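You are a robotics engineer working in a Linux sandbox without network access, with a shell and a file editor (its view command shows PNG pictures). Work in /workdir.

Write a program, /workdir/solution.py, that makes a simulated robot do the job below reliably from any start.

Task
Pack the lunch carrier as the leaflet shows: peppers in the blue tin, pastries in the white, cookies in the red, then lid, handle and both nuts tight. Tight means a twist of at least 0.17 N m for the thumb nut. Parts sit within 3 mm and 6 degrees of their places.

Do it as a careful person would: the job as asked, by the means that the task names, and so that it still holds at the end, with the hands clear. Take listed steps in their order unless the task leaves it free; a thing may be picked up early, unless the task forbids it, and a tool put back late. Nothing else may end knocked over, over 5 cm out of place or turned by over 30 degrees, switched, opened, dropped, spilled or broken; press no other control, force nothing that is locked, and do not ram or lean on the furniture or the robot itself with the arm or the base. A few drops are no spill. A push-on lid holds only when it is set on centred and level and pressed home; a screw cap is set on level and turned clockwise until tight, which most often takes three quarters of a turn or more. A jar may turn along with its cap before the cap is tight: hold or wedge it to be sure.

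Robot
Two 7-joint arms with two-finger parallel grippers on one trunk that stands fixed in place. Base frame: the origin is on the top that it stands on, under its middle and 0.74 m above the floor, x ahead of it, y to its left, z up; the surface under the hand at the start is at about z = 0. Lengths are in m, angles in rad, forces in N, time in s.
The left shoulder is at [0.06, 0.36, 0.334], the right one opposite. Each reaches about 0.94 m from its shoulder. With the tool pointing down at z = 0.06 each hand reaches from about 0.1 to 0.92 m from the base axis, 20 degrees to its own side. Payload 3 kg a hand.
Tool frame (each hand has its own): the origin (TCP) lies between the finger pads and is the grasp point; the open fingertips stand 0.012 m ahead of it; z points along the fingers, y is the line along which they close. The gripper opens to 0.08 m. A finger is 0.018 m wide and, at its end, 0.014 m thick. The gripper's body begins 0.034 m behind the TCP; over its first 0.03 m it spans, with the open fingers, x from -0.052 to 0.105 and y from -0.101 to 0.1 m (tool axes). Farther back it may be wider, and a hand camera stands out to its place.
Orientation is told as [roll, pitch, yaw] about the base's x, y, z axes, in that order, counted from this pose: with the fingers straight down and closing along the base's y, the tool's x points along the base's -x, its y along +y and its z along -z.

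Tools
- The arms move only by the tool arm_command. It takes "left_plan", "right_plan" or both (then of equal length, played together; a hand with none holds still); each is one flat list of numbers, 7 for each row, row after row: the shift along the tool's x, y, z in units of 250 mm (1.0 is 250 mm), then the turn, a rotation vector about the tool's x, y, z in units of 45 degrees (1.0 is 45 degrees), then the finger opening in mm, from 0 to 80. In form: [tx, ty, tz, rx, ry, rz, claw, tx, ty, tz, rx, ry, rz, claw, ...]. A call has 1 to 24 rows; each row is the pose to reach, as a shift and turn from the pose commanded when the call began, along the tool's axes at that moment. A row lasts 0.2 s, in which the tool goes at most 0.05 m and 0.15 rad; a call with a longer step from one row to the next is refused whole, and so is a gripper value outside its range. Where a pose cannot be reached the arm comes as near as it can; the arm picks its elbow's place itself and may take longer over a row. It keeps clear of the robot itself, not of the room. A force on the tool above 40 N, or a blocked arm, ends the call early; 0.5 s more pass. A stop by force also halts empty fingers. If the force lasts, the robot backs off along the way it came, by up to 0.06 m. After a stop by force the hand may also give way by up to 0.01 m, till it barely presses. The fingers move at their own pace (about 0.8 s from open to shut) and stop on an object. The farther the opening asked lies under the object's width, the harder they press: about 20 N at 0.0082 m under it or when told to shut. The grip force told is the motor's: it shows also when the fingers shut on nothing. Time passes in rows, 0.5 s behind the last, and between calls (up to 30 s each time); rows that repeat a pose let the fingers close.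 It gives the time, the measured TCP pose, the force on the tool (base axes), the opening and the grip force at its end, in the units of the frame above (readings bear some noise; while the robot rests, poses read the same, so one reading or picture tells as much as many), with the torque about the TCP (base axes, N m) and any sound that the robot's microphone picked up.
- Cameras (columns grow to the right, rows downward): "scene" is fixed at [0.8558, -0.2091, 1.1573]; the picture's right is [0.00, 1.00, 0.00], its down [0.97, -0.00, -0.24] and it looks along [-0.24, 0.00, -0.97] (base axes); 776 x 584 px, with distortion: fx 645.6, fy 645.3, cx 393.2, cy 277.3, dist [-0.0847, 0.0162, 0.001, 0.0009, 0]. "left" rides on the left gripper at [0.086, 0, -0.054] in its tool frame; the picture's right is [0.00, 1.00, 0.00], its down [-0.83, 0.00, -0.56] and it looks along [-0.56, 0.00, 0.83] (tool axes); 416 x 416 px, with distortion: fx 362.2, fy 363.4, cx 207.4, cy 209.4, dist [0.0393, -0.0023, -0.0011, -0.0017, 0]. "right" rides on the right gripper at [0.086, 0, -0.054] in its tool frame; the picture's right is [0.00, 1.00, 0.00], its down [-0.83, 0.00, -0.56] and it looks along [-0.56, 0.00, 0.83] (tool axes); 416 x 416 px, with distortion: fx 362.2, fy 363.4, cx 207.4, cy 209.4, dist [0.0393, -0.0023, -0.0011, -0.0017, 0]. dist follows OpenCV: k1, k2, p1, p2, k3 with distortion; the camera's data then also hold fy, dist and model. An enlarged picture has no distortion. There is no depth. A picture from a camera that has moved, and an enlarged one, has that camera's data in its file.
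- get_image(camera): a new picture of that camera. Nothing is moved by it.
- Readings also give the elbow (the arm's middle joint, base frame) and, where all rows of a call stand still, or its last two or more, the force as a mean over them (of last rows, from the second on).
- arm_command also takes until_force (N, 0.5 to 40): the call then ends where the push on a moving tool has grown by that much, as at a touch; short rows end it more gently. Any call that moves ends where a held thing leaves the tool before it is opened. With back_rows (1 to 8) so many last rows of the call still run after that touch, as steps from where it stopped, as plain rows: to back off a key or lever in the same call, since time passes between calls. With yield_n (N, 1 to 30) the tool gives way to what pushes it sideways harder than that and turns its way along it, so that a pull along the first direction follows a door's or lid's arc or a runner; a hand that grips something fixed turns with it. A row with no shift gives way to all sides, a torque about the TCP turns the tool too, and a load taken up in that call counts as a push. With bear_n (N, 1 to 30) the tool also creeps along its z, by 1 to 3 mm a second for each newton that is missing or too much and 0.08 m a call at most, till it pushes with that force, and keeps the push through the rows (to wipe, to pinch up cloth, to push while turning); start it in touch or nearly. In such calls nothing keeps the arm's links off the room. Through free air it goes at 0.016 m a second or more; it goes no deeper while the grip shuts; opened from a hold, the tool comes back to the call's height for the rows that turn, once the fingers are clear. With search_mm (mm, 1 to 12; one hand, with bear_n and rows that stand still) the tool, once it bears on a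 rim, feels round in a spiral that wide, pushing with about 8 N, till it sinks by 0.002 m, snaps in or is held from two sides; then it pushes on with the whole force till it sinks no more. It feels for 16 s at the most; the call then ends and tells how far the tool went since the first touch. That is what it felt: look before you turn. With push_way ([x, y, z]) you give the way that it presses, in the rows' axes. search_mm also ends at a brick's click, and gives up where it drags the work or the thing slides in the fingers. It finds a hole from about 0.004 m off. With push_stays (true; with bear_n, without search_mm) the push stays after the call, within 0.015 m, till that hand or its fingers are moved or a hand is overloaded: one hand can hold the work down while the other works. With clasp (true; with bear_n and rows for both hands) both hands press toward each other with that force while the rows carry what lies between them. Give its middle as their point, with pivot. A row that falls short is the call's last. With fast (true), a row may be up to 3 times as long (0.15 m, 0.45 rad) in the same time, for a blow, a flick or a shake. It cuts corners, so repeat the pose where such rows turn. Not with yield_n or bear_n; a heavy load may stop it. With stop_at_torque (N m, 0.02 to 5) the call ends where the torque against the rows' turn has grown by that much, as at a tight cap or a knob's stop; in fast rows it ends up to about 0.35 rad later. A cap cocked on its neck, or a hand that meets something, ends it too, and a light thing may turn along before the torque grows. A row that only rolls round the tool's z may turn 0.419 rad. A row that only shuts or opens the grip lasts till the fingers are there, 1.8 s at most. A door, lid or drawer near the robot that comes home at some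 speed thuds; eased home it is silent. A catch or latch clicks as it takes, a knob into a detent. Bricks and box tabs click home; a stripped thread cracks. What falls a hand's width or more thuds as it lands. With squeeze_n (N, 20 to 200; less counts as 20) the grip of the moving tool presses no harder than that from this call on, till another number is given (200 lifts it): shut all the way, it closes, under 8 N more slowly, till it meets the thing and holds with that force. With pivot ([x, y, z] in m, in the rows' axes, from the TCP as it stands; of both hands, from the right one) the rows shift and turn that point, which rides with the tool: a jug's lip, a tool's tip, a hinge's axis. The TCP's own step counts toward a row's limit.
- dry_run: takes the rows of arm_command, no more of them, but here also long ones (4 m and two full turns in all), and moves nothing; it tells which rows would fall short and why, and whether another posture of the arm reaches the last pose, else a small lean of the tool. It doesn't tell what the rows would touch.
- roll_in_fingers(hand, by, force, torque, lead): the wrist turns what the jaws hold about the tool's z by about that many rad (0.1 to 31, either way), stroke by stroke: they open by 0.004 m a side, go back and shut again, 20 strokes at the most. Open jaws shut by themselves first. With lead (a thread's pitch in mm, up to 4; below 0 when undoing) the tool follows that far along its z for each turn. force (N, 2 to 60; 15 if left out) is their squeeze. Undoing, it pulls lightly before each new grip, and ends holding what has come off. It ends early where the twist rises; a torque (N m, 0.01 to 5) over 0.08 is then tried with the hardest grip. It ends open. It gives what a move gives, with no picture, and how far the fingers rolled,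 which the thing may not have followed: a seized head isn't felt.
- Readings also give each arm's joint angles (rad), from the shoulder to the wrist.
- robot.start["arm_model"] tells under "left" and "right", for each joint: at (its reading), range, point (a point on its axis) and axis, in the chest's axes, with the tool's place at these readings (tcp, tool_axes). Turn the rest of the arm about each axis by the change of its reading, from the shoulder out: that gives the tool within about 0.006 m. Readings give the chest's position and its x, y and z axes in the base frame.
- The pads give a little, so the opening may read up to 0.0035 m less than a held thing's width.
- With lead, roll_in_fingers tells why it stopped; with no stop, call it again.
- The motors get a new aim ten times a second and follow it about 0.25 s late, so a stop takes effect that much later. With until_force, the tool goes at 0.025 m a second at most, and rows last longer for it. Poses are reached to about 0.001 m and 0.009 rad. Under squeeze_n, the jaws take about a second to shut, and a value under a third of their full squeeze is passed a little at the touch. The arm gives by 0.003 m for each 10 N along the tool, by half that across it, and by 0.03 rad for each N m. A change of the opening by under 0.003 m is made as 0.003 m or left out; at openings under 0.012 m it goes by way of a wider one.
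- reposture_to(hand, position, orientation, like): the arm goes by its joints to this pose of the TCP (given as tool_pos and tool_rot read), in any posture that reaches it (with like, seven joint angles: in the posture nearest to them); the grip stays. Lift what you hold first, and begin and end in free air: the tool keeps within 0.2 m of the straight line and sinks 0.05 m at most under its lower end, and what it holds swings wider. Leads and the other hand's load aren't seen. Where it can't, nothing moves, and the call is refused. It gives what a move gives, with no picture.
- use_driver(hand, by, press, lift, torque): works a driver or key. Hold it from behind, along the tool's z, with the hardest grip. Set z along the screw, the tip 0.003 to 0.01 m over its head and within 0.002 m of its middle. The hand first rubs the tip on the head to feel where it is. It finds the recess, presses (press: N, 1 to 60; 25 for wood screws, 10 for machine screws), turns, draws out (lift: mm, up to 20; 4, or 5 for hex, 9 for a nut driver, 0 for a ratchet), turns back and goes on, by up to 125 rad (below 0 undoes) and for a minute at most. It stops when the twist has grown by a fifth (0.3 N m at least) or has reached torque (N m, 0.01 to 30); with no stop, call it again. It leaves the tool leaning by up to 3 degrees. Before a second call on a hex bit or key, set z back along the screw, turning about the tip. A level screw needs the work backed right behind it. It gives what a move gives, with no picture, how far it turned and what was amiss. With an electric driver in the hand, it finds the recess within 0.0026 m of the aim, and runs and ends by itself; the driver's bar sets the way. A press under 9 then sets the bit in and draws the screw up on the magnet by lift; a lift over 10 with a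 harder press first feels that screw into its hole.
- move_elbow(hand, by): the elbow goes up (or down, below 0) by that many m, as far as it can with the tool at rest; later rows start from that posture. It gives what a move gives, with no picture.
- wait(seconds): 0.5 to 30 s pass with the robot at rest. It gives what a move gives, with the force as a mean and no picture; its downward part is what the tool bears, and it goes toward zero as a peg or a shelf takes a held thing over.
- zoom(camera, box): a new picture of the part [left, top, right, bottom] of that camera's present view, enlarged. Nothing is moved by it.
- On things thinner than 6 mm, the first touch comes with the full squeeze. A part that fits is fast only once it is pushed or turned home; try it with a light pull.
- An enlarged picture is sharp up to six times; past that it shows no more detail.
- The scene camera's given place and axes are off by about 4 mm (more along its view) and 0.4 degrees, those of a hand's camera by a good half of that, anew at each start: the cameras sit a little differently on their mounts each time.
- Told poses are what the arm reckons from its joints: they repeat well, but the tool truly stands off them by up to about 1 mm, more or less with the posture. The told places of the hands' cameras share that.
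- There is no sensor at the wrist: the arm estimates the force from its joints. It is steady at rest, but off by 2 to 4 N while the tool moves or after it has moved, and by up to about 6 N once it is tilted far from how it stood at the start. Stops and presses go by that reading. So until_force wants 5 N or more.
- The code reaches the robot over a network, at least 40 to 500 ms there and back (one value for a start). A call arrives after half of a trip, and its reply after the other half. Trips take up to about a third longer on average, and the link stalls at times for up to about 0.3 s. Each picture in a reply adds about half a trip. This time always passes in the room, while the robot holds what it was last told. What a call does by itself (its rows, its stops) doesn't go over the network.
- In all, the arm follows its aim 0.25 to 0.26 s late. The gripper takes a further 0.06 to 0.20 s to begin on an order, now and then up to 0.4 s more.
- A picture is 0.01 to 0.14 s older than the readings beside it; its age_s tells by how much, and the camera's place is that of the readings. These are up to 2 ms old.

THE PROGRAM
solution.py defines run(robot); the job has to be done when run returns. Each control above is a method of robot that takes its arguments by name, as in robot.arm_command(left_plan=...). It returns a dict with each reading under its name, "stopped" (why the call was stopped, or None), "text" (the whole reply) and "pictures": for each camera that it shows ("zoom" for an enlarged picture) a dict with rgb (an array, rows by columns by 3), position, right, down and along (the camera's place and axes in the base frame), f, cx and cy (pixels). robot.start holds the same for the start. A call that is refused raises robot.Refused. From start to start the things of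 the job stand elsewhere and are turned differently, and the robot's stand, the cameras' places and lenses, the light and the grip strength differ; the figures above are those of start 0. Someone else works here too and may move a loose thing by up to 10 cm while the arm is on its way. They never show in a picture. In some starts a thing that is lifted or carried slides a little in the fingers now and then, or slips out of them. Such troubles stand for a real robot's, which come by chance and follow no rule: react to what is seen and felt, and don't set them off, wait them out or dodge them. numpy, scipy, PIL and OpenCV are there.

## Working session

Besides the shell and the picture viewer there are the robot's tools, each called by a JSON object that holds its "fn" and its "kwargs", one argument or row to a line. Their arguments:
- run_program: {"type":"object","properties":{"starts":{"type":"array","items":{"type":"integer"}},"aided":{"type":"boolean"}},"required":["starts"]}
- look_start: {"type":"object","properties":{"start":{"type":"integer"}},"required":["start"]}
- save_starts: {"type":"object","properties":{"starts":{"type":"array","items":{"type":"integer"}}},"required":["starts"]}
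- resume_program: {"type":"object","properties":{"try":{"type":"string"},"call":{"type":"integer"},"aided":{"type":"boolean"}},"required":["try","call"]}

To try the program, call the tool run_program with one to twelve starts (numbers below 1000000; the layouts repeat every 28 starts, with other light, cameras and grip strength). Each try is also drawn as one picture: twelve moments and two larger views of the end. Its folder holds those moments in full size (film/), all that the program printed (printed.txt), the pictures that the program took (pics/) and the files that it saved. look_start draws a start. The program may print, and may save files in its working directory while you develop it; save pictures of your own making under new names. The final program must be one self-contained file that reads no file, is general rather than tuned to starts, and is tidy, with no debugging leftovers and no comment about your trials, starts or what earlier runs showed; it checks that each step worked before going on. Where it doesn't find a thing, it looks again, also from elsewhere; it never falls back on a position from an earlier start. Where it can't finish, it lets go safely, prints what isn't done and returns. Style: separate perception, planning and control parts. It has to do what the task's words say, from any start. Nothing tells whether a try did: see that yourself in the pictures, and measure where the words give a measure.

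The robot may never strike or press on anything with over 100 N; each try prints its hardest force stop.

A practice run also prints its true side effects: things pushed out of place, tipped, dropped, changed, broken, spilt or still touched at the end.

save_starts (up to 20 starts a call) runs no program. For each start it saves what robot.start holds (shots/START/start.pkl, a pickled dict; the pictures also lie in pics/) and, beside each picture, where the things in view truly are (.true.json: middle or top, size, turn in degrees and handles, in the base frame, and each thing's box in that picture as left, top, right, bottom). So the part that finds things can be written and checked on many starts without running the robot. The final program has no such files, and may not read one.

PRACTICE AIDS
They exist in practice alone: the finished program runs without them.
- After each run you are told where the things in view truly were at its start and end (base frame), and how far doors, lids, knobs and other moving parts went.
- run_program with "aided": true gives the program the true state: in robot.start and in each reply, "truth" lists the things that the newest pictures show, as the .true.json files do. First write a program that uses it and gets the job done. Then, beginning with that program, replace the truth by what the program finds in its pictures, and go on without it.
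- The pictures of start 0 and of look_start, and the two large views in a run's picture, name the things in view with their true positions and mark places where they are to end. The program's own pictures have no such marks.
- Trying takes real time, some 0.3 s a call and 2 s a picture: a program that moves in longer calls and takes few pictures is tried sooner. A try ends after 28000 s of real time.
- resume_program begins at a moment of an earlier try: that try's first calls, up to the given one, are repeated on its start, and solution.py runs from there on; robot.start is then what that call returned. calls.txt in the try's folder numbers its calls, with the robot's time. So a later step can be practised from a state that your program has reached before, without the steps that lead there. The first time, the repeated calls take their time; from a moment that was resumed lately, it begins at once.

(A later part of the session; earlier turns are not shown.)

View /workdir/v/m0.png

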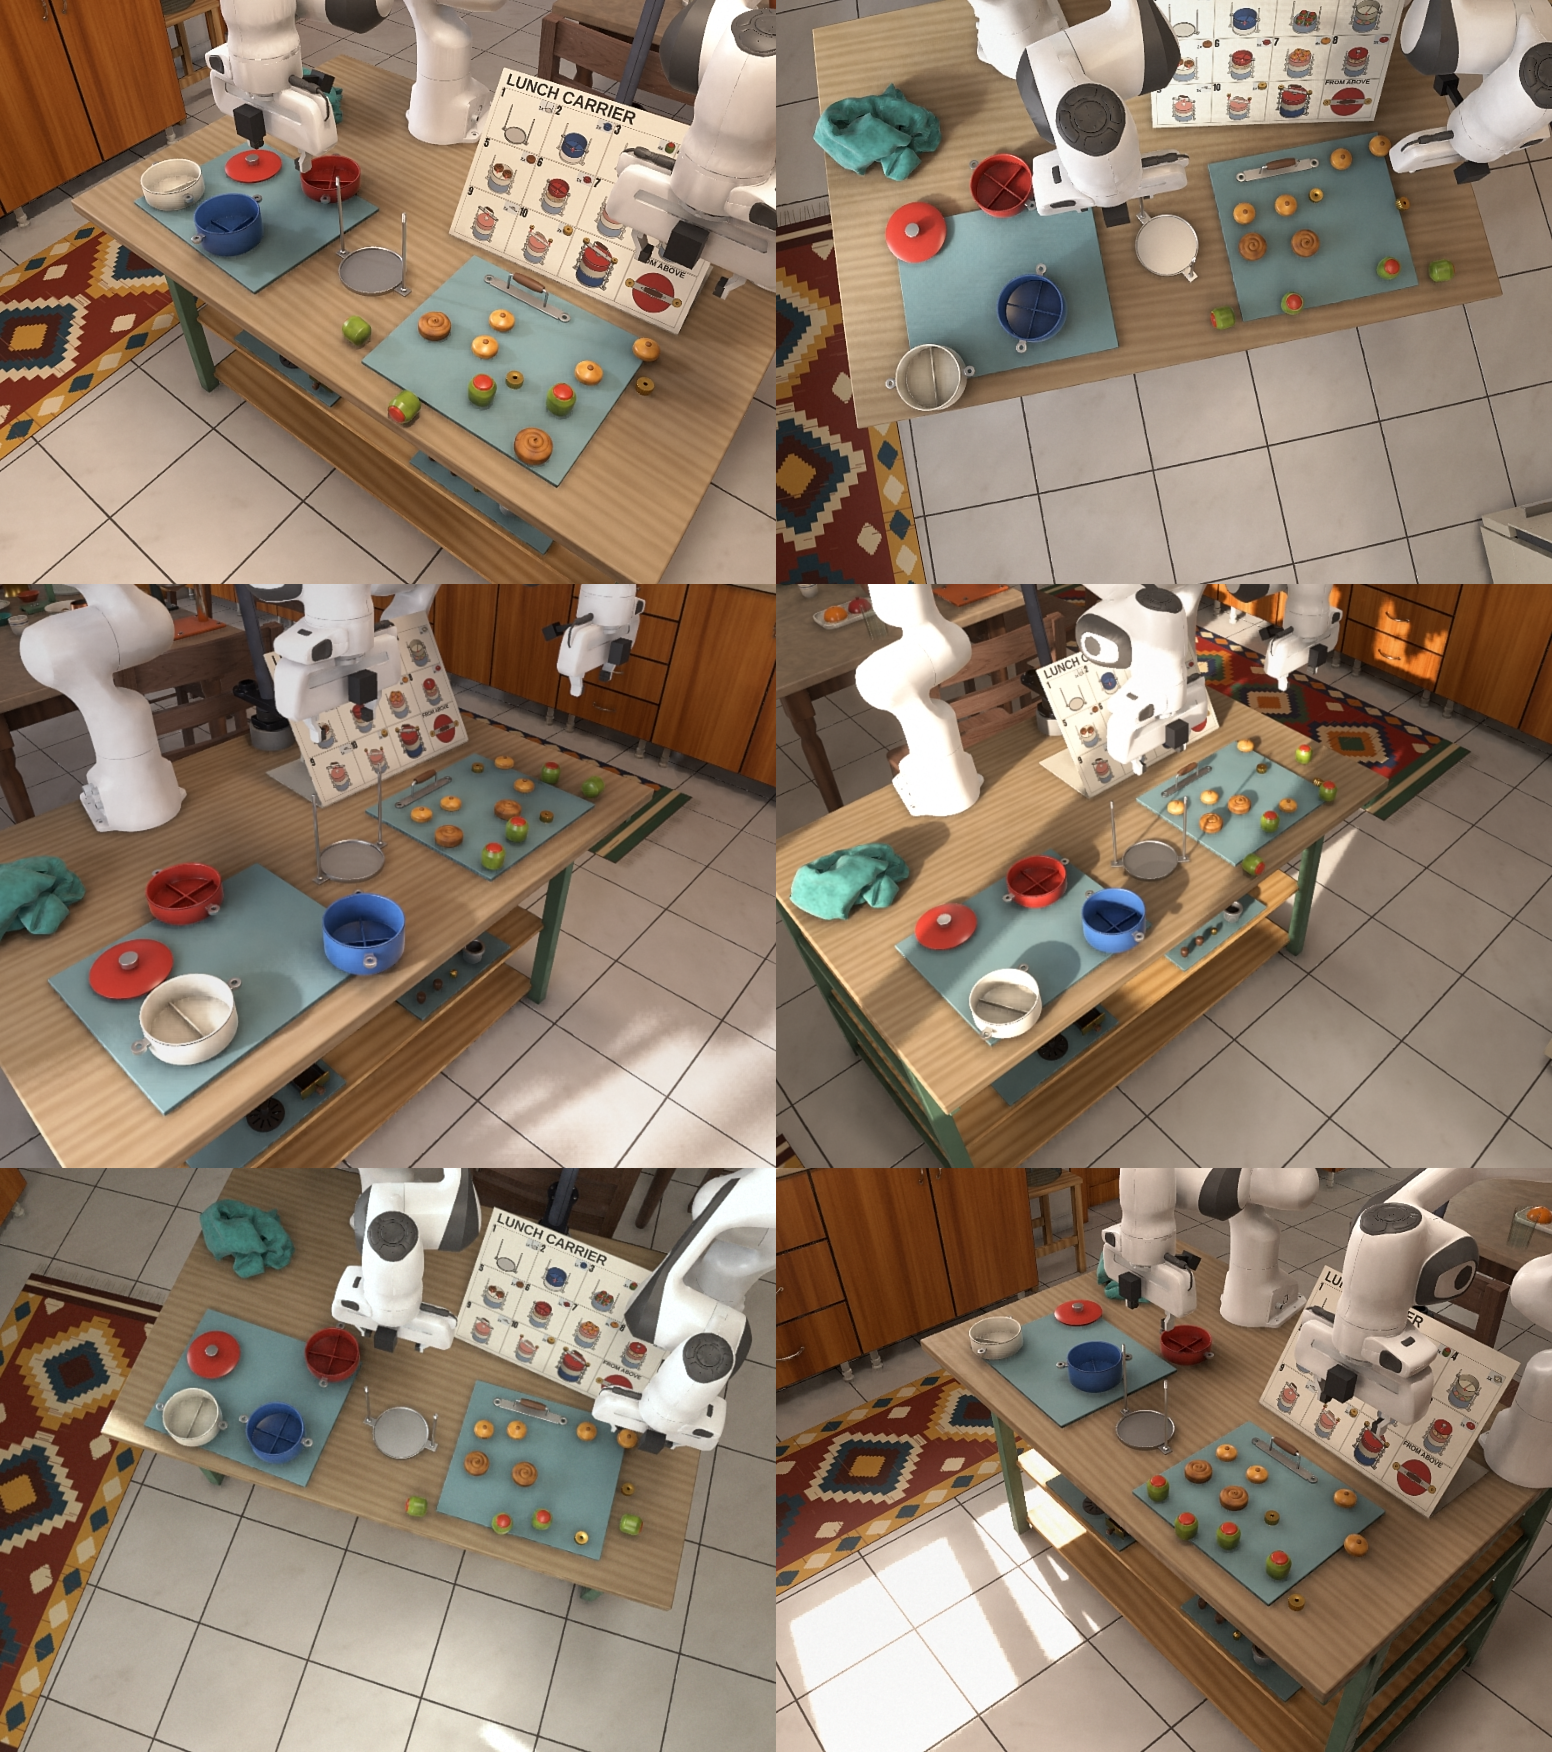

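View /workdir/v/leaf.png

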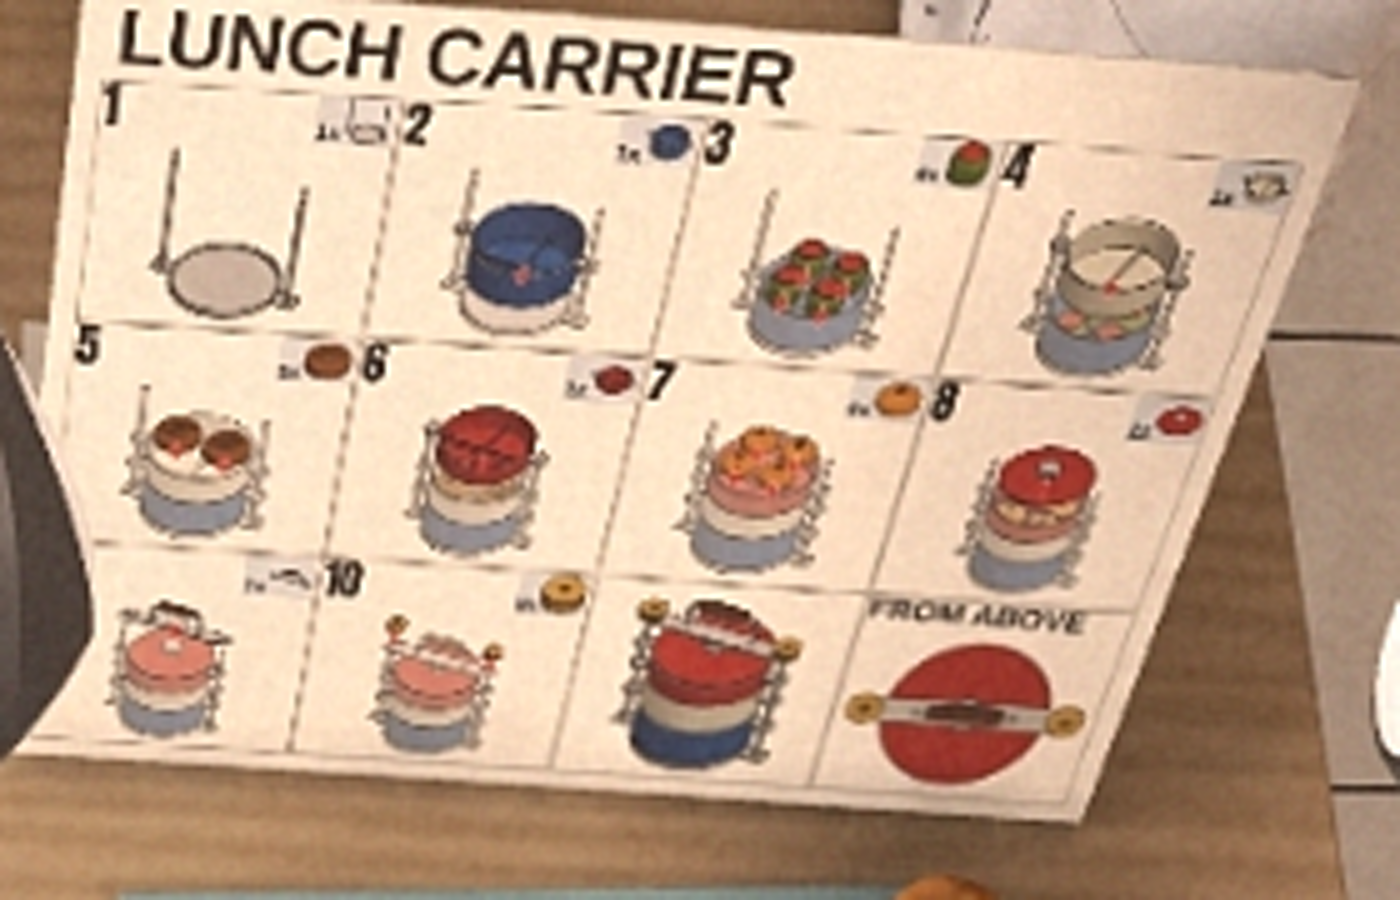

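View /workdir/v/m1.png

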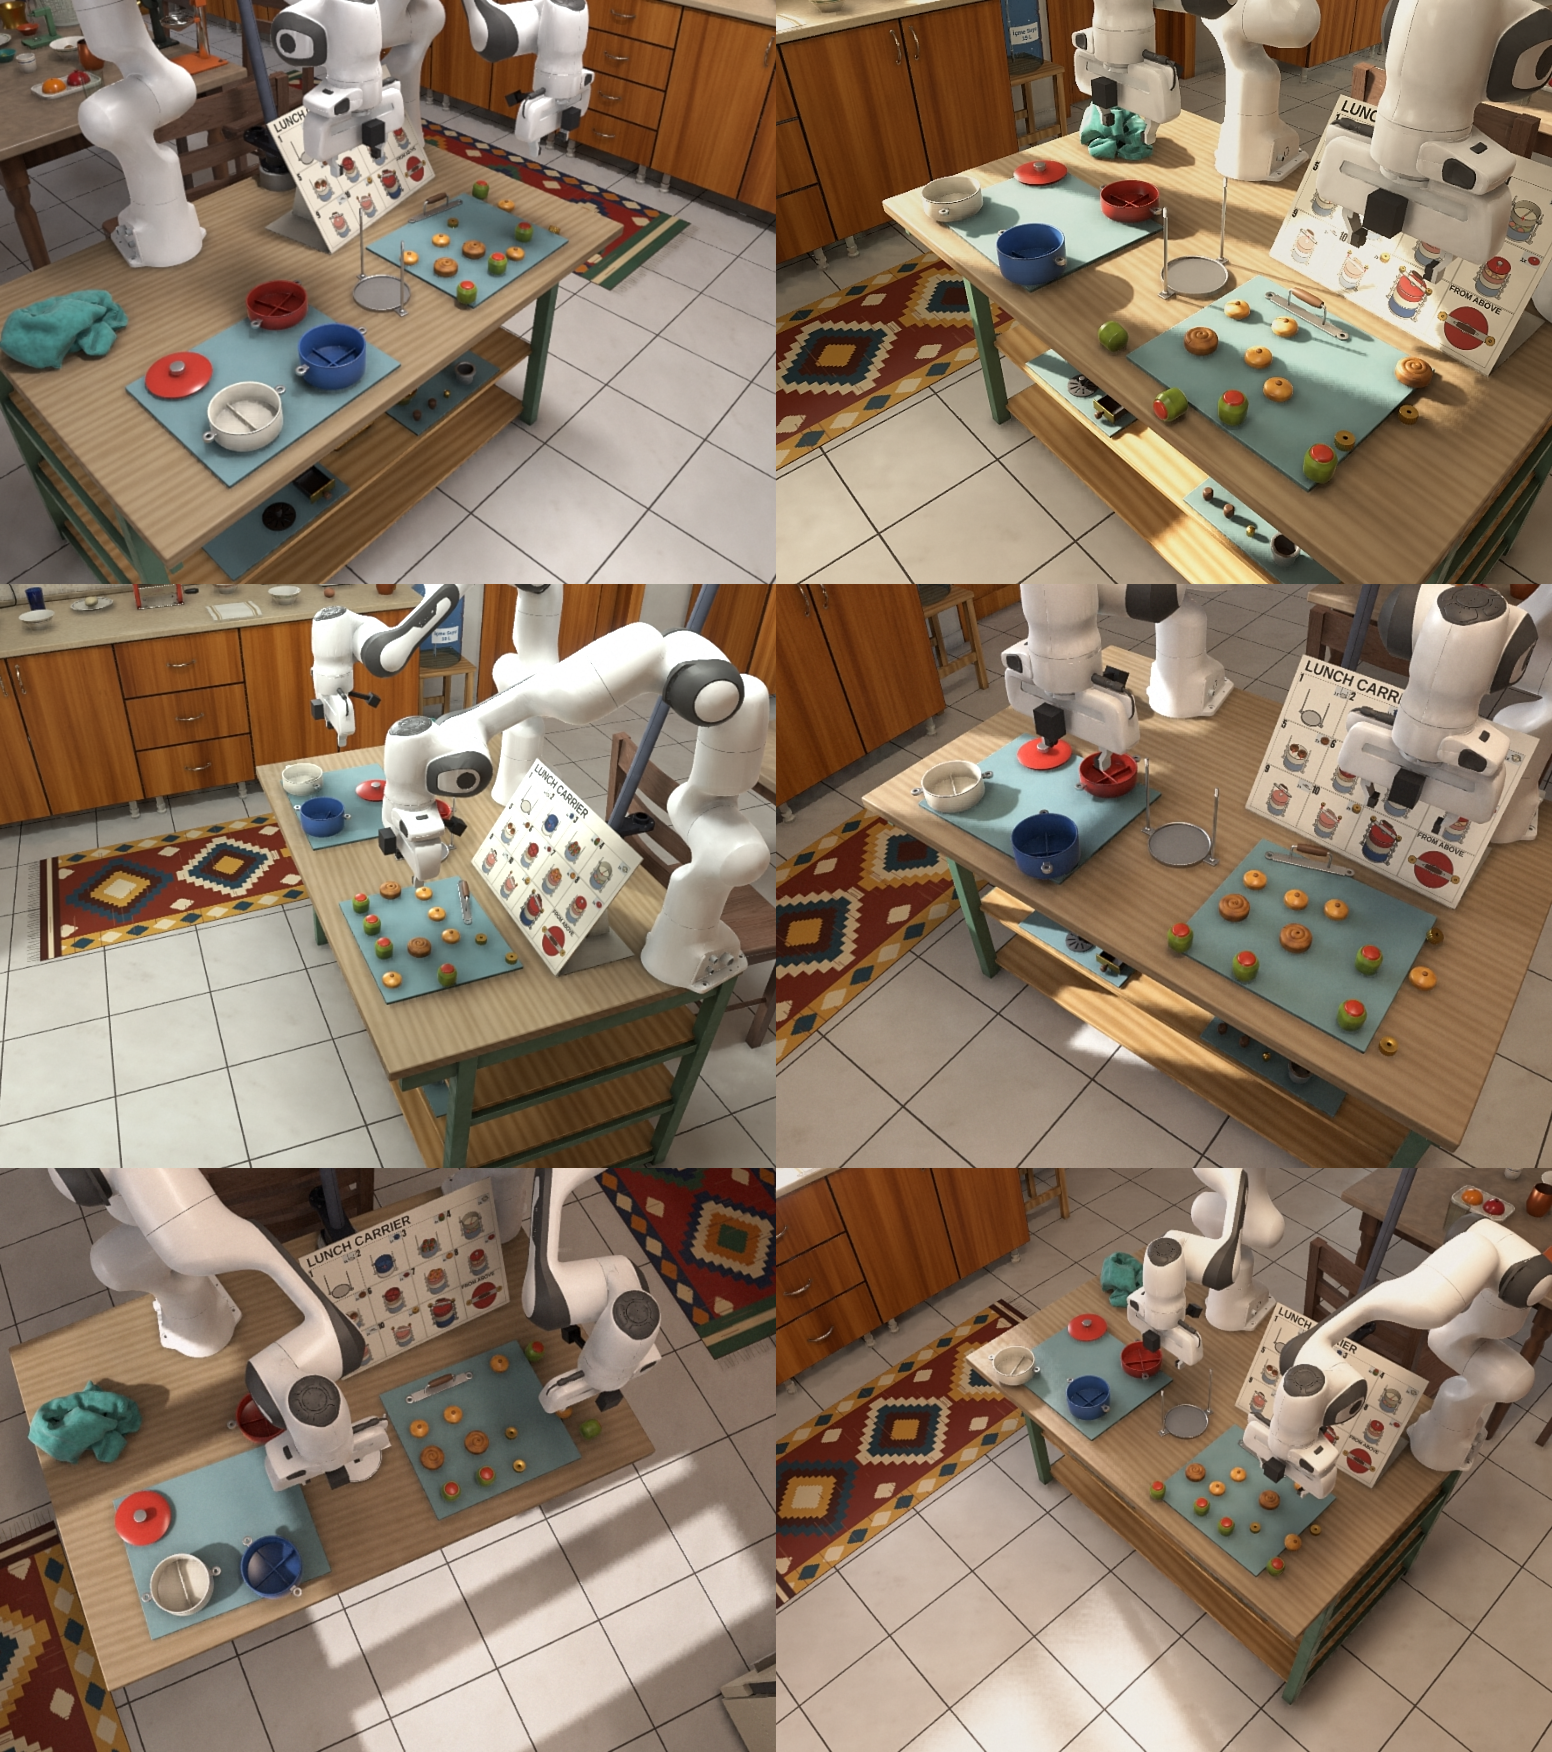

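```bash
cd /workdir; python3 -c "
import json,pickle,numpy as np
for i in range(28):
    t=json.load(open(f'shots/{i}/pics/000_scene.true.json'))['things']
    d=pickle.load(open(f'shots/{i}/start.pkl','rb'))
    print(i, 'cam',d['pictures']['scene']['position'], 'L',d['left_tool_pos'],'R',d['right_tool_pos'], d['chest position'])
    print('   ',' | '.join(f\"{x['name'].split()[-1] if 'tin' not in x['name'] else x['name'].split()[0]} {x['centre'][0]:.3f},{x['centre'][1]:.3f},{x['centre'][2]:.3f} y{x['yaw']:.0f}\"+(f\" T{x['tilt']}\" if x['tilt'] else '') for x in t))
"
```

```text
0 cam [ 0.8558 -0.2091  1.1573] L [0.6325, 0.2761, 0.3113] R [0.5936, -0.2359, 0.2732] [-0.0001, 0.0, 0.334]
    frame 0.470,-0.183,0.082 y16 | blue 0.604,-0.414,0.036 y4 | white 0.617,-0.621,0.030 y69 | red 0.377,-0.409,0.026 y169 | pepper 0.638,-0.098,0.019 y173 T86 | pepper 0.564,-0.059,0.029 y96 | pepper 0.562,0.189,0.029 y-83 | pepper 0.544,0.296,0.019 y3 T86 | pastry 0.565,0.056,0.019 y19 | pastry 0.397,0.249,0.019 y-128 | cookie 0.480,-0.044,0.019 y160 | cookie 0.479,0.059,0.019 y91 | cookie 0.494,0.151,0.019 y100 | cookie 0.477,0.257,0.019 y-14 | lid 0.398,-0.550,0.021 y-179 | handle 0.409,0.060,0.030 y91
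1 cam [1.1382 0.3786 0.7902] L [0.5006, 0.2828, 0.2729] R [0.6187, -0.2456, 0.2743] [0.0, 0.0002, 0.334]
    frame 0.508,-0.178,0.082 y87 | blue 0.600,-0.429,0.036 y-179 | white 0.582,-0.614,0.030 y-102 | red 0.379,-0.391,0.026 y35 | pepper 0.636,-0.103,0.019 y22 T86 | pepper 0.703,0.042,0.020 y99 T86 | pepper 0.617,0.112,0.029 y-90 | pepper 0.563,0.206,0.029 y166 | pastry 0.555,-0.015,0.019 y90 | pastry 0.645,0.212,0.019 y-166 | cookie 0.539,0.067,0.019 y148 | cookie 0.478,0.058,0.019 y90 | cookie 0.393,0.260,0.019 y19 | cookie 0.487,0.212,0.019 y94 | lid 0.429,-0.559,0.021 y86 | handle 0.408,0.060,0.030 y90
2 cam [ 0.7457 -0.2156  1.1739] L [0.5091, 0.2557, 0.2466] R [0.4824, -0.2396, 0.2851] [0.0, -0.0001, 0.334]
    frame 0.506,-0.170,0.082 y-153 | blue 0.576,-0.423,0.036 y-24 | white 0.658,-0.619,0.030 y88 | red 0.341,-0.441,0.023 y43 T6 | pepper 0.656,-0.100,0.019 y-179 T86 | pepper 0.657,0.025,0.029 y-33 | pepper 0.631,0.210,0.029 y49 | pepper 0.653,0.309,0.019 y-11 T86 | pastry 0.542,-0.020,0.019 y173 | pastry 0.555,0.075,0.019 y90 | cookie 0.478,-0.020,0.019 y90 | cookie 0.478,0.058,0.019 y90 | cookie 0.412,0.180,0.019 y144 | cookie 0.401,0.259,0.019 y-30 | lid 0.390,-0.616,0.021 y82 | handle 0.408,0.060,0.030 y90
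3 cam [ 1.1489 -0.7865  0.6761] L [0.6223, 0.2523, 0.2467] R [0.4978, -0.2184, 0.2777] [0.0, -0.0, 0.334]
    frame 0.468,-0.189,0.082 y91 | blue 0.641,-0.322,0.036 y-37 | white 0.595,-0.577,0.030 y92 | red 0.371,-0.448,0.026 y-174 | pepper 0.649,-0.035,0.029 y99 | pepper 0.630,0.058,0.029 y90 | pepper 0.549,0.288,0.021 y31 | pepper 0.641,0.303,0.019 y-2 T86 | pastry 0.550,-0.032,0.019 y-127 | pastry 0.571,0.112,0.019 y176 | cookie 0.465,-0.010,0.019 y-126 | cookie 0.478,0.058,0.019 y90 | cookie 0.537,0.213,0.019 y-68 | cookie 0.451,0.263,0.019 y-128 | lid 0.445,-0.582,0.021 y92 | handle 0.408,0.060,0.030 y90
4 cam [ 1.3582 -0.9237  1.0377] L [0.5392, 0.2548, 0.2587] R [0.5903, -0.1961, 0.2994] [0.0001, 0.0001, 0.3339]
    frame 0.539,-0.178,0.082 y-128 | blue 0.636,-0.357,0.036 y-2 | white 0.647,-0.605,0.030 y-61 | red 0.448,-0.393,0.026 y92 | pepper 0.704,-0.048,0.019 y91 T86 | pepper 0.667,0.244,0.029 y172 | pepper 0.645,0.070,0.029 y-179 | pepper 0.534,0.328,0.021 y-169 | pastry 0.555,-0.015,0.019 y90 | pastry 0.555,0.075,0.019 y90 | cookie 0.463,-0.028,0.019 y-44 | cookie 0.488,0.050,0.019 y141 | cookie 0.628,0.153,0.019 y126 | cookie 0.410,0.259,0.019 y-28 | lid 0.413,-0.580,0.021 y-73 | handle 0.408,0.060,0.030 y90
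5 cam [ 1.0779 -0.0143  1.4233] L [0.5033, 0.2441, 0.2505] R [0.4893, -0.2086, 0.3119] [0.0001, 0.0001, 0.3339]
    frame 0.533,-0.181,0.082 y-96 | blue 0.622,-0.413,0.036 y86 | white 0.639,-0.591,0.030 y90 | red 0.417,-0.368,0.026 y5 | pepper 0.676,-0.103,0.019 y7 T86 | pepper 0.661,0.065,0.029 y137 | pepper 0.630,0.136,0.029 y90 | pepper 0.585,0.307,0.019 y152 T86 | pastry 0.555,-0.015,0.019 y90 | pastry 0.548,0.082,0.019 y95 | cookie 0.478,-0.020,0.019 y90 | cookie 0.459,0.044,0.019 y-13 | cookie 0.418,0.181,0.019 y100 | cookie 0.408,0.264,0.019 y-15 | lid 0.486,-0.615,0.021 y-88 | handle 0.408,0.060,0.030 y90
6 cam [1.2507 0.684  0.9308] L [0.5215, 0.2474, 0.3001] R [0.5324, -0.1731, 0.2696] [-0.0, -0.0002, 0.3339]
    frame 0.540,-0.181,0.082 y84 | blue 0.512,-0.377,0.036 y151 | white 0.605,-0.620,0.030 y33 | red 0.294,-0.333,0.018 y95 | pepper 0.644,-0.023,0.029 y-102 | pepper 0.667,0.075,0.029 y-3 | pepper 0.630,0.136,0.029 y90 | pepper 0.615,0.232,0.029 y-92 | pastry 0.555,-0.015,0.019 y90 | pastry 0.555,0.075,0.019 y90 | cookie 0.478,-0.020,0.019 y90 | cookie 0.478,0.058,0.019 y90 | cookie 0.406,0.202,0.019 y-66 | cookie 0.476,0.282,0.015 y-51 T15 | lid 0.387,-0.610,0.021 y84 | handle 0.408,0.060,0.030 y90
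7 cam [ 1.3449 -0.9775  0.8938] L [0.6266, 0.2014, 0.2476] R [0.4993, -0.1987, 0.3086] [-0.0001, 0.0, 0.334]
    frame 0.510,-0.155,0.082 y169 | blue 0.607,-0.370,0.036 y91 | white 0.609,-0.556,0.030 y91 | red 0.416,-0.339,0.026 y-72 | pepper 0.647,-0.060,0.029 y-11 | pepper 0.630,0.058,0.029 y90 | pepper 0.406,0.284,0.022 y177 T10 | pepper 0.598,0.193,0.029 y100 | pastry 0.555,-0.015,0.019 y90 | pastry 0.555,0.075,0.019 y90 | cookie 0.475,-0.039,0.019 y-36 | cookie 0.478,0.058,0.019 y90 | cookie 0.481,0.286,0.011 y57 | cookie 0.624,0.128,0.019 y-37 | lid 0.433,-0.570,0.021 y163 | handle 0.383,0.149,0.030 y-99
8 cam [1.1356 0.5214 0.6715] L [0.5474, 0.2461, 0.2782] R [0.5075, -0.2367, 0.2618] [-0.0, 0.0, 0.334]
    frame 0.451,-0.140,0.082 y-178 | blue 0.638,-0.343,0.036 y-81 | white 0.633,-0.627,0.030 y-130 | red 0.384,-0.382,0.026 y-84 | pepper 0.664,-0.100,0.019 y22 T86 | pepper 0.700,0.060,0.019 y-85 T86 | pepper 0.650,0.125,0.029 y-75 | pepper 0.643,0.258,0.029 y100 | pastry 0.577,-0.003,0.019 y-112 | pastry 0.410,0.250,0.019 y-57 | cookie 0.478,-0.020,0.019 y90 | cookie 0.458,0.059,0.019 y145 | cookie 0.571,0.137,0.019 y-74 | cookie 0.540,0.076,0.019 y-13 | lid 0.424,-0.629,0.021 y-96 | handle 0.408,0.060,0.030 y90
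9 cam [1.0005 1.2199 1.0819] L [0.6, 0.1914, 0.2714] R [0.5895, -0.3178, 0.3056] [0.0001, -0.0001, 0.3339]
    frame 0.406,-0.188,0.082 y179 | blue 0.618,-0.380,0.036 y142 | white 0.616,-0.599,0.030 y-70 | red 0.344,-0.321,0.023 y0 T6 | pepper 0.630,-0.020,0.029 y90 | pepper 0.630,0.058,0.029 y90 | pepper 0.630,0.136,0.029 y90 | pepper 0.537,0.252,0.029 y-171 | pastry 0.548,-0.053,0.019 y168 | pastry 0.556,0.149,0.019 y-49 | cookie 0.478,-0.020,0.019 y90 | cookie 0.478,0.058,0.019 y90 | cookie 0.478,0.136,0.019 y90 | cookie 0.641,0.216,0.019 y-75 | lid 0.431,-0.499,0.021 y-156 | handle 0.399,0.033,0.030 y72
10 cam [1.2039 0.4078 0.8261] L [0.4833, 0.2826, 0.2699] R [0.658, -0.1288, 0.2999] [0.0001, 0.0, 0.334]
    frame 0.470,-0.080,0.082 y90 | blue 0.636,-0.246,0.036 y45 | white 0.611,-0.514,0.030 y-33 | red 0.403,-0.296,0.026 y-14 | pepper 0.662,0.053,0.029 y-100 | pepper 0.651,0.162,0.029 y-125 | pepper 0.639,0.327,0.029 y-42 | pepper 0.535,0.308,0.029 y1 | pastry 0.555,0.085,0.019 y90 | pastry 0.554,0.196,0.019 y159 | cookie 0.478,0.080,0.019 y90 | cookie 0.478,0.158,0.019 y90 | cookie 0.460,0.222,0.019 y-154 | cookie 0.503,0.387,0.011 y-82 | lid 0.411,-0.463,0.021 y113 | handle 0.385,0.136,0.030 y108
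11 cam [ 0.9653 -0.2998  1.4648] L [0.6234, 0.2285, 0.27] R [0.5698, -0.2344, 0.2809] [-0.0001, 0.0001, 0.334]
    frame 0.476,-0.166,0.082 y89 | blue 0.632,-0.401,0.036 y22 | white 0.592,-0.575,0.030 y88 | red 0.323,-0.305,0.019 y-97 T1 | pepper 0.630,-0.020,0.029 y90 | pepper 0.630,0.058,0.029 y90 | pepper 0.625,0.307,0.019 y6 T86 | pepper 0.418,0.283,0.023 y-28 T14 | pastry 0.548,-0.023,0.019 y175 | pastry 0.555,0.075,0.019 y90 | cookie 0.478,-0.020,0.019 y90 | cookie 0.478,0.058,0.019 y90 | cookie 0.560,0.279,0.015 y-124 T17 | cookie 0.411,0.201,0.019 y3 | lid 0.427,-0.609,0.021 y39 | handle 0.408,0.060,0.030 y90
12 cam [1.3756 0.6863 1.5024] L [0.6018, 0.2432, 0.3005] R [0.53, -0.1616, 0.3127] [-0.0001, 0.0001, 0.3339]
    frame 0.453,-0.162,0.082 y-15 | blue 0.595,-0.382,0.036 y90 | white 0.656,-0.621,0.030 y-66 | red 0.393,-0.391,0.026 y-125 | pepper 0.669,-0.049,0.029 y115 | pepper 0.630,0.058,0.029 y90 | pepper 0.630,0.136,0.029 y90 | pepper 0.627,0.284,0.022 y-102 T10 | pastry 0.563,-0.025,0.019 y-98 | pastry 0.498,0.157,0.019 y79 | cookie 0.559,0.044,0.019 y121 | cookie 0.492,0.053,0.019 y-166 | cookie 0.547,0.272,0.017 y122 T25 | cookie 0.406,0.185,0.019 y69 | lid 0.403,-0.608,0.021 y66 | handle 0.408,0.060,0.030 y90
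13 cam [1.2755 1.1286 1.043 ] L [0.575, 0.2289, 0.2907] R [0.5914, -0.2391, 0.3005] [-0.0, -0.0, 0.3338]
    frame 0.536,-0.180,0.082 y19 | blue 0.599,-0.381,0.036 y-104 | white 0.614,-0.604,0.030 y115 | red 0.319,-0.393,0.023 y155 T5 | pepper 0.641,-0.049,0.029 y-110 | pepper 0.630,0.058,0.029 y90 | pepper 0.650,0.119,0.029 y17 | pepper 0.590,0.201,0.029 y109 | pastry 0.555,-0.015,0.019 y90 | pastry 0.548,0.094,0.019 y-169 | cookie 0.459,-0.019,0.019 y-38 | cookie 0.478,0.058,0.019 y90 | cookie 0.415,0.182,0.019 y-64 | cookie 0.489,0.276,0.016 y105 T19 | lid 0.411,-0.622,0.021 y38 | handle 0.388,0.042,0.030 y90
14 cam [1.0801 0.3684 0.8219] L [0.5118, 0.1529, 0.3105] R [0.4795, -0.2296, 0.3478] [-0.0001, 0.0002, 0.334]
    frame 0.503,-0.186,0.082 y78 | blue 0.588,-0.401,0.036 y95 | white 0.648,-0.582,0.030 y-17 | red 0.281,-0.318,0.018 y-28 | pepper 0.630,-0.020,0.029 y90 | pepper 0.668,0.188,0.029 y115 | pepper 0.549,0.308,0.019 y-4 T86 | pepper 0.618,0.297,0.019 y176 T86 | pastry 0.564,-0.001,0.019 y81 | pastry 0.580,0.133,0.019 y-31 | cookie 0.461,-0.018,0.019 y-26 | cookie 0.478,0.058,0.019 y90 | cookie 0.402,0.183,0.019 y-135 | cookie 0.455,0.263,0.019 y-55 | lid 0.444,-0.611,0.021 y171 | handle 0.408,0.060,0.030 y90
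15 cam [1.2224 0.4011 0.6687] L [0.5502, 0.2892, 0.322] R [0.6083, -0.23, 0.2969] [0.0002, 0.0, 0.334]
    frame 0.461,-0.195,0.082 y163 | blue 0.636,-0.329,0.036 y-82 | white 0.654,-0.569,0.030 y-72 | red 0.365,-0.413,0.026 y-97 T9 | pepper 0.665,0.141,0.029 y38 | pepper 0.654,0.072,0.029 y-47 | pepper 0.556,0.287,0.021 y73 | pepper 0.651,0.237,0.029 y-13 | pastry 0.563,-0.014,0.019 y91 | pastry 0.570,0.099,0.019 y171 | cookie 0.466,-0.052,0.019 y-26 | cookie 0.470,0.070,0.019 y5 | cookie 0.547,0.190,0.019 y-100 | cookie 0.475,0.184,0.019 y-4 | lid 0.432,-0.592,0.021 y106 | handle 0.387,0.043,0.030 y-90
16 cam [1.2954 1.0742 1.1275] L [0.6035, 0.1876, 0.3435] R [0.6336, -0.2453, 0.2672] [0.0001, 0.0002, 0.3339]
    frame 0.463,-0.176,0.082 y97 | blue 0.537,-0.402,0.036 y-6 | white 0.641,-0.592,0.030 y-78 | red 0.312,-0.380,0.022 y-80 T5 | pepper 0.642,-0.036,0.029 y-163 | pepper 0.703,0.040,0.020 y-112 T86 | pepper 0.630,0.136,0.029 y90 | pepper 0.627,0.228,0.029 y138 | pastry 0.552,0.001,0.019 y15 | pastry 0.555,0.075,0.019 y90 | cookie 0.478,-0.020,0.019 y90 | cookie 0.478,0.058,0.019 y90 | cookie 0.501,0.185,0.019 y-137 | cookie 0.428,0.247,0.019 y-26 | lid 0.485,-0.552,0.021 y-12 | handle 0.408,0.060,0.030 y90
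17 cam [1.404  0.5984 0.8417] L [0.5206, 0.206, 0.2622] R [0.5571, -0.2364, 0.2598] [-0.0001, -0.0, 0.3339]
    frame 0.459,-0.163,0.082 y91 | blue 0.646,-0.345,0.036 y78 | white 0.634,-0.553,0.030 y-168 | red 0.348,-0.366,0.024 y-34 T6 | pepper 0.650,-0.054,0.029 y36 | pepper 0.639,0.067,0.029 y97 | pepper 0.646,0.176,0.029 y131 | pepper 0.420,0.192,0.029 y-89 | pastry 0.570,-0.030,0.019 y-91 | pastry 0.555,0.075,0.019 y90 | cookie 0.494,-0.040,0.019 y-114 | cookie 0.455,0.069,0.019 y-172 | cookie 0.570,0.275,0.016 y175 T20 | cookie 0.474,0.262,0.019 y139 | lid 0.391,-0.563,0.021 y-59 | handle 0.408,0.060,0.030 y90
18 cam [0.9412 0.5288 1.28  ] L [0.551, 0.2239, 0.2709] R [0.5408, -0.1644, 0.2557] [0.0001, -0.0, 0.334]
    frame 0.433,-0.183,0.082 y177 | blue 0.599,-0.328,0.036 y-174 | white 0.635,-0.518,0.030 y-130 | red 0.429,-0.383,0.026 y94 | pepper 0.703,-0.007,0.019 y-65 T86 | pepper 0.665,0.219,0.029 y-41 | pepper 0.614,0.138,0.029 y13 | pepper 0.489,0.139,0.029 y-136 | pastry 0.554,-0.044,0.019 y54 | pastry 0.555,0.075,0.019 y90 | cookie 0.478,-0.020,0.019 y90 | cookie 0.456,0.038,0.019 y90 | cookie 0.530,0.281,0.015 y-132 T15 | cookie 0.606,0.289,0.011 y58 | lid 0.396,-0.630,0.021 y129 | nut 0.528,0.217,0.014 y-147
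19 cam [ 1.0621 -1.2447  0.8684] L [0.6093, 0.2085, 0.2927] R [0.4738, -0.2094, 0.2921] [-0.0002, 0.0001, 0.3341]
    frame 0.458,-0.191,0.082 y-84 | blue 0.650,-0.355,0.036 y73 | white 0.639,-0.589,0.030 y29 | red 0.386,-0.397,0.026 y151 | pepper 0.630,-0.020,0.029 y90 | pepper 0.701,0.035,0.019 y88 T86 | pepper 0.630,0.136,0.029 y90 | pepper 0.611,0.204,0.029 y-122 | pastry 0.555,-0.015,0.019 y90 | pastry 0.557,0.108,0.019 y113 | cookie 0.490,-0.033,0.019 y-124 | cookie 0.478,0.058,0.019 y90 | cookie 0.447,0.208,0.019 y-154 | cookie 0.531,0.289,0.011 y-7 | lid 0.396,-0.612,0.021 y50 | handle 0.408,0.060,0.030 y90
20 cam [ 1.188  -0.775   0.6904] L [0.5391, 0.2535, 0.3423] R [0.543, -0.2565, 0.3131] [0.0001, 0.0001, 0.3341]
    frame 0.464,-0.197,0.082 y88 | blue 0.619,-0.339,0.036 y-104 | white 0.576,-0.588,0.030 y93 | red 0.384,-0.392,0.026 y33 | pepper 0.637,-0.069,0.029 y119 | pepper 0.633,0.048,0.029 y87 | pepper 0.564,0.218,0.029 y67 | pepper 0.645,0.237,0.029 y-72 | pastry 0.554,-0.021,0.019 y87 | pastry 0.639,0.143,0.019 y73 | cookie 0.474,-0.006,0.019 y-161 | cookie 0.481,0.056,0.019 y87 | cookie 0.524,0.137,0.019 y84 | cookie 0.489,0.212,0.019 y87 | lid 0.389,-0.605,0.021 y-44 | handle 0.411,0.062,0.030 y87
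21 cam [0.9855 0.8726 0.9318] L [0.5786, 0.1809, 0.3316] R [0.6316, -0.2695, 0.262] [-0.0001, 0.0001, 0.3342]
    frame 0.534,-0.180,0.082 y-13 | blue 0.613,-0.401,0.036 y178 | white 0.642,-0.615,0.030 y-111 | red 0.356,-0.393,0.024 y161 T7 | pepper 0.662,-0.059,0.029 y123 | pepper 0.630,0.058,0.029 y90 | pepper 0.630,0.136,0.029 y90 | pepper 0.535,0.311,0.019 y4 T86 | pastry 0.546,-0.040,0.019 y-166 | pastry 0.557,0.098,0.019 y-92 | cookie 0.478,-0.020,0.019 y90 | cookie 0.542,0.030,0.019 y85 | cookie 0.488,0.104,0.019 y30 | cookie 0.478,0.214,0.019 y90 | lid 0.417,-0.617,0.021 y49 | handle 0.408,0.060,0.030 y90
22 cam [1.3117 0.5648 1.0123] L [0.5516, 0.2911, 0.3506] R [0.622, -0.2807, 0.325] [0.0001, 0.0, 0.334]
    frame 0.419,-0.203,0.082 y-165 | blue 0.640,-0.367,0.036 y26 | white 0.634,-0.599,0.030 y-52 | red 0.276,-0.382,0.018 y14 | pepper 0.670,-0.051,0.029 y-57 | pepper 0.655,0.054,0.029 y22 | pepper 0.474,0.148,0.029 y73 | pepper 0.631,0.243,0.029 y-102 | pastry 0.583,-0.022,0.019 y-76 | pastry 0.567,0.107,0.019 y164 | cookie 0.507,-0.036,0.019 y-62 | cookie 0.497,0.043,0.019 y-174 | cookie 0.545,0.288,0.014 y57 T9 | cookie 0.420,0.209,0.019 y35 | lid 0.396,-0.592,0.021 y1 | handle 0.347,0.107,0.009 y-85 T94
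23 cam [1.4672 0.6599 1.4575] L [0.5046, 0.2016, 0.2821] R [0.6037, -0.2146, 0.3185] [-0.0, 0.0, 0.3339]
    frame 0.529,-0.185,0.082 y-2 | blue 0.614,-0.406,0.036 y83 | white 0.611,-0.602,0.030 y133 | red 0.407,-0.379,0.026 y120 | pepper 0.666,-0.024,0.029 y-122 | pepper 0.655,0.054,0.029 y30 | pepper 0.466,0.284,0.022 y-96 T8 | pepper 0.547,0.101,0.029 y20 | pastry 0.555,-0.015,0.019 y90 | pastry 0.388,0.200,0.019 y113 | cookie 0.488,-0.021,0.019 y-80 | cookie 0.478,0.058,0.019 y90 | cookie 0.478,0.136,0.019 y90 | cookie 0.526,0.216,0.019 y55 | lid 0.393,-0.590,0.021 y-12 | handle 0.416,0.006,0.030 y95
24 cam [1.0259 0.4996 0.7449] L [0.5236, 0.1811, 0.3128] R [0.5764, -0.2548, 0.309] [0.0001, -0.0003, 0.3342]
    frame 0.480,-0.183,0.082 y110 | blue 0.640,-0.415,0.036 y99 | white 0.598,-0.611,0.030 y136 | red 0.393,-0.404,0.026 y25 | pepper 0.645,-0.100,0.019 y22 T86 | pepper 0.654,0.051,0.029 y-134 | pepper 0.630,0.136,0.029 y90 | pepper 0.630,0.214,0.029 y90 | pastry 0.548,-0.035,0.019 y-166 | pastry 0.535,0.132,0.019 y-171 | cookie 0.478,-0.020,0.019 y90 | cookie 0.478,0.058,0.019 y90 | cookie 0.463,0.162,0.019 y-150 | cookie 0.532,0.283,0.015 y51 T14 | lid 0.398,-0.595,0.021 y-126 | handle 0.401,0.034,0.030 y-107
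25 cam [1.0031 0.3314 0.937 ] L [0.5185, 0.2903, 0.3142] R [0.5217, -0.2125, 0.2887] [0.0001, 0.0, 0.334]
    frame 0.530,-0.174,0.082 y-22 | blue 0.595,-0.382,0.036 y90 | white 0.658,-0.598,0.030 y-73 | red 0.361,-0.362,0.025 y-85 T8 | pepper 0.644,-0.004,0.029 y51 | pepper 0.630,0.058,0.029 y90 | pepper 0.479,0.178,0.029 y172 | pepper 0.606,0.195,0.029 y-167 | pastry 0.547,-0.039,0.019 y69 | pastry 0.562,0.095,0.019 y149 | cookie 0.478,-0.020,0.019 y90 | cookie 0.478,0.058,0.019 y90 | cookie 0.429,0.279,0.015 y-6 T17 | cookie 0.642,0.284,0.015 y108 T14 | lid 0.386,-0.623,0.021 y92 | handle 0.408,0.060,0.030 y90
26 cam [1.1562 0.5035 0.6911] L [0.5621, 0.2131, 0.3067] R [0.5546, -0.1886, 0.3304] [0.0001, -0.0001, 0.334]
    frame 0.460,-0.168,0.082 y91 | blue 0.636,-0.333,0.036 y-124 | white 0.639,-0.544,0.030 y142 | red 0.438,-0.390,0.026 y92 | pepper 0.648,-0.042,0.029 y-59 | pepper 0.630,0.058,0.029 y90 | pepper 0.591,0.189,0.029 y-33 | pepper 0.599,0.257,0.029 y25 | pastry 0.555,-0.015,0.019 y90 | pastry 0.555,0.075,0.019 y90 | cookie 0.478,-0.020,0.019 y90 | cookie 0.478,0.058,0.019 y90 | cookie 0.478,0.136,0.019 y90 | cookie 0.444,0.289,0.011 y97 | lid 0.431,-0.605,0.021 y45 | handle 0.408,0.060,0.030 y90
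27 cam [0.9055 0.6034 0.6657] L [0.586, 0.1796, 0.3365] R [0.5099, -0.2519, 0.3259] [-0.0, 0.0, 0.334]
    frame 0.430,-0.215,0.082 y-7 | blue 0.604,-0.379,0.036 y-98 | white 0.603,-0.576,0.030 y32 | red 0.309,-0.409,0.023 y170 T5 | pepper 0.630,-0.020,0.029 y90 | pepper 0.604,-0.106,0.019 y148 T86 | pepper 0.578,0.287,0.021 y-54 | pepper 0.629,0.159,0.029 y101 | pastry 0.555,-0.015,0.019 y90 | pastry 0.555,0.075,0.019 y90 | cookie 0.478,-0.020,0.019 y90 | cookie 0.478,0.058,0.019 y90 | cookie 0.532,0.148,0.019 y-129 | cookie 0.438,0.282,0.015 y-34 T15 | lid 0.419,-0.590,0.021 y90 | handle 0.408,0.060,0.030 y90
```

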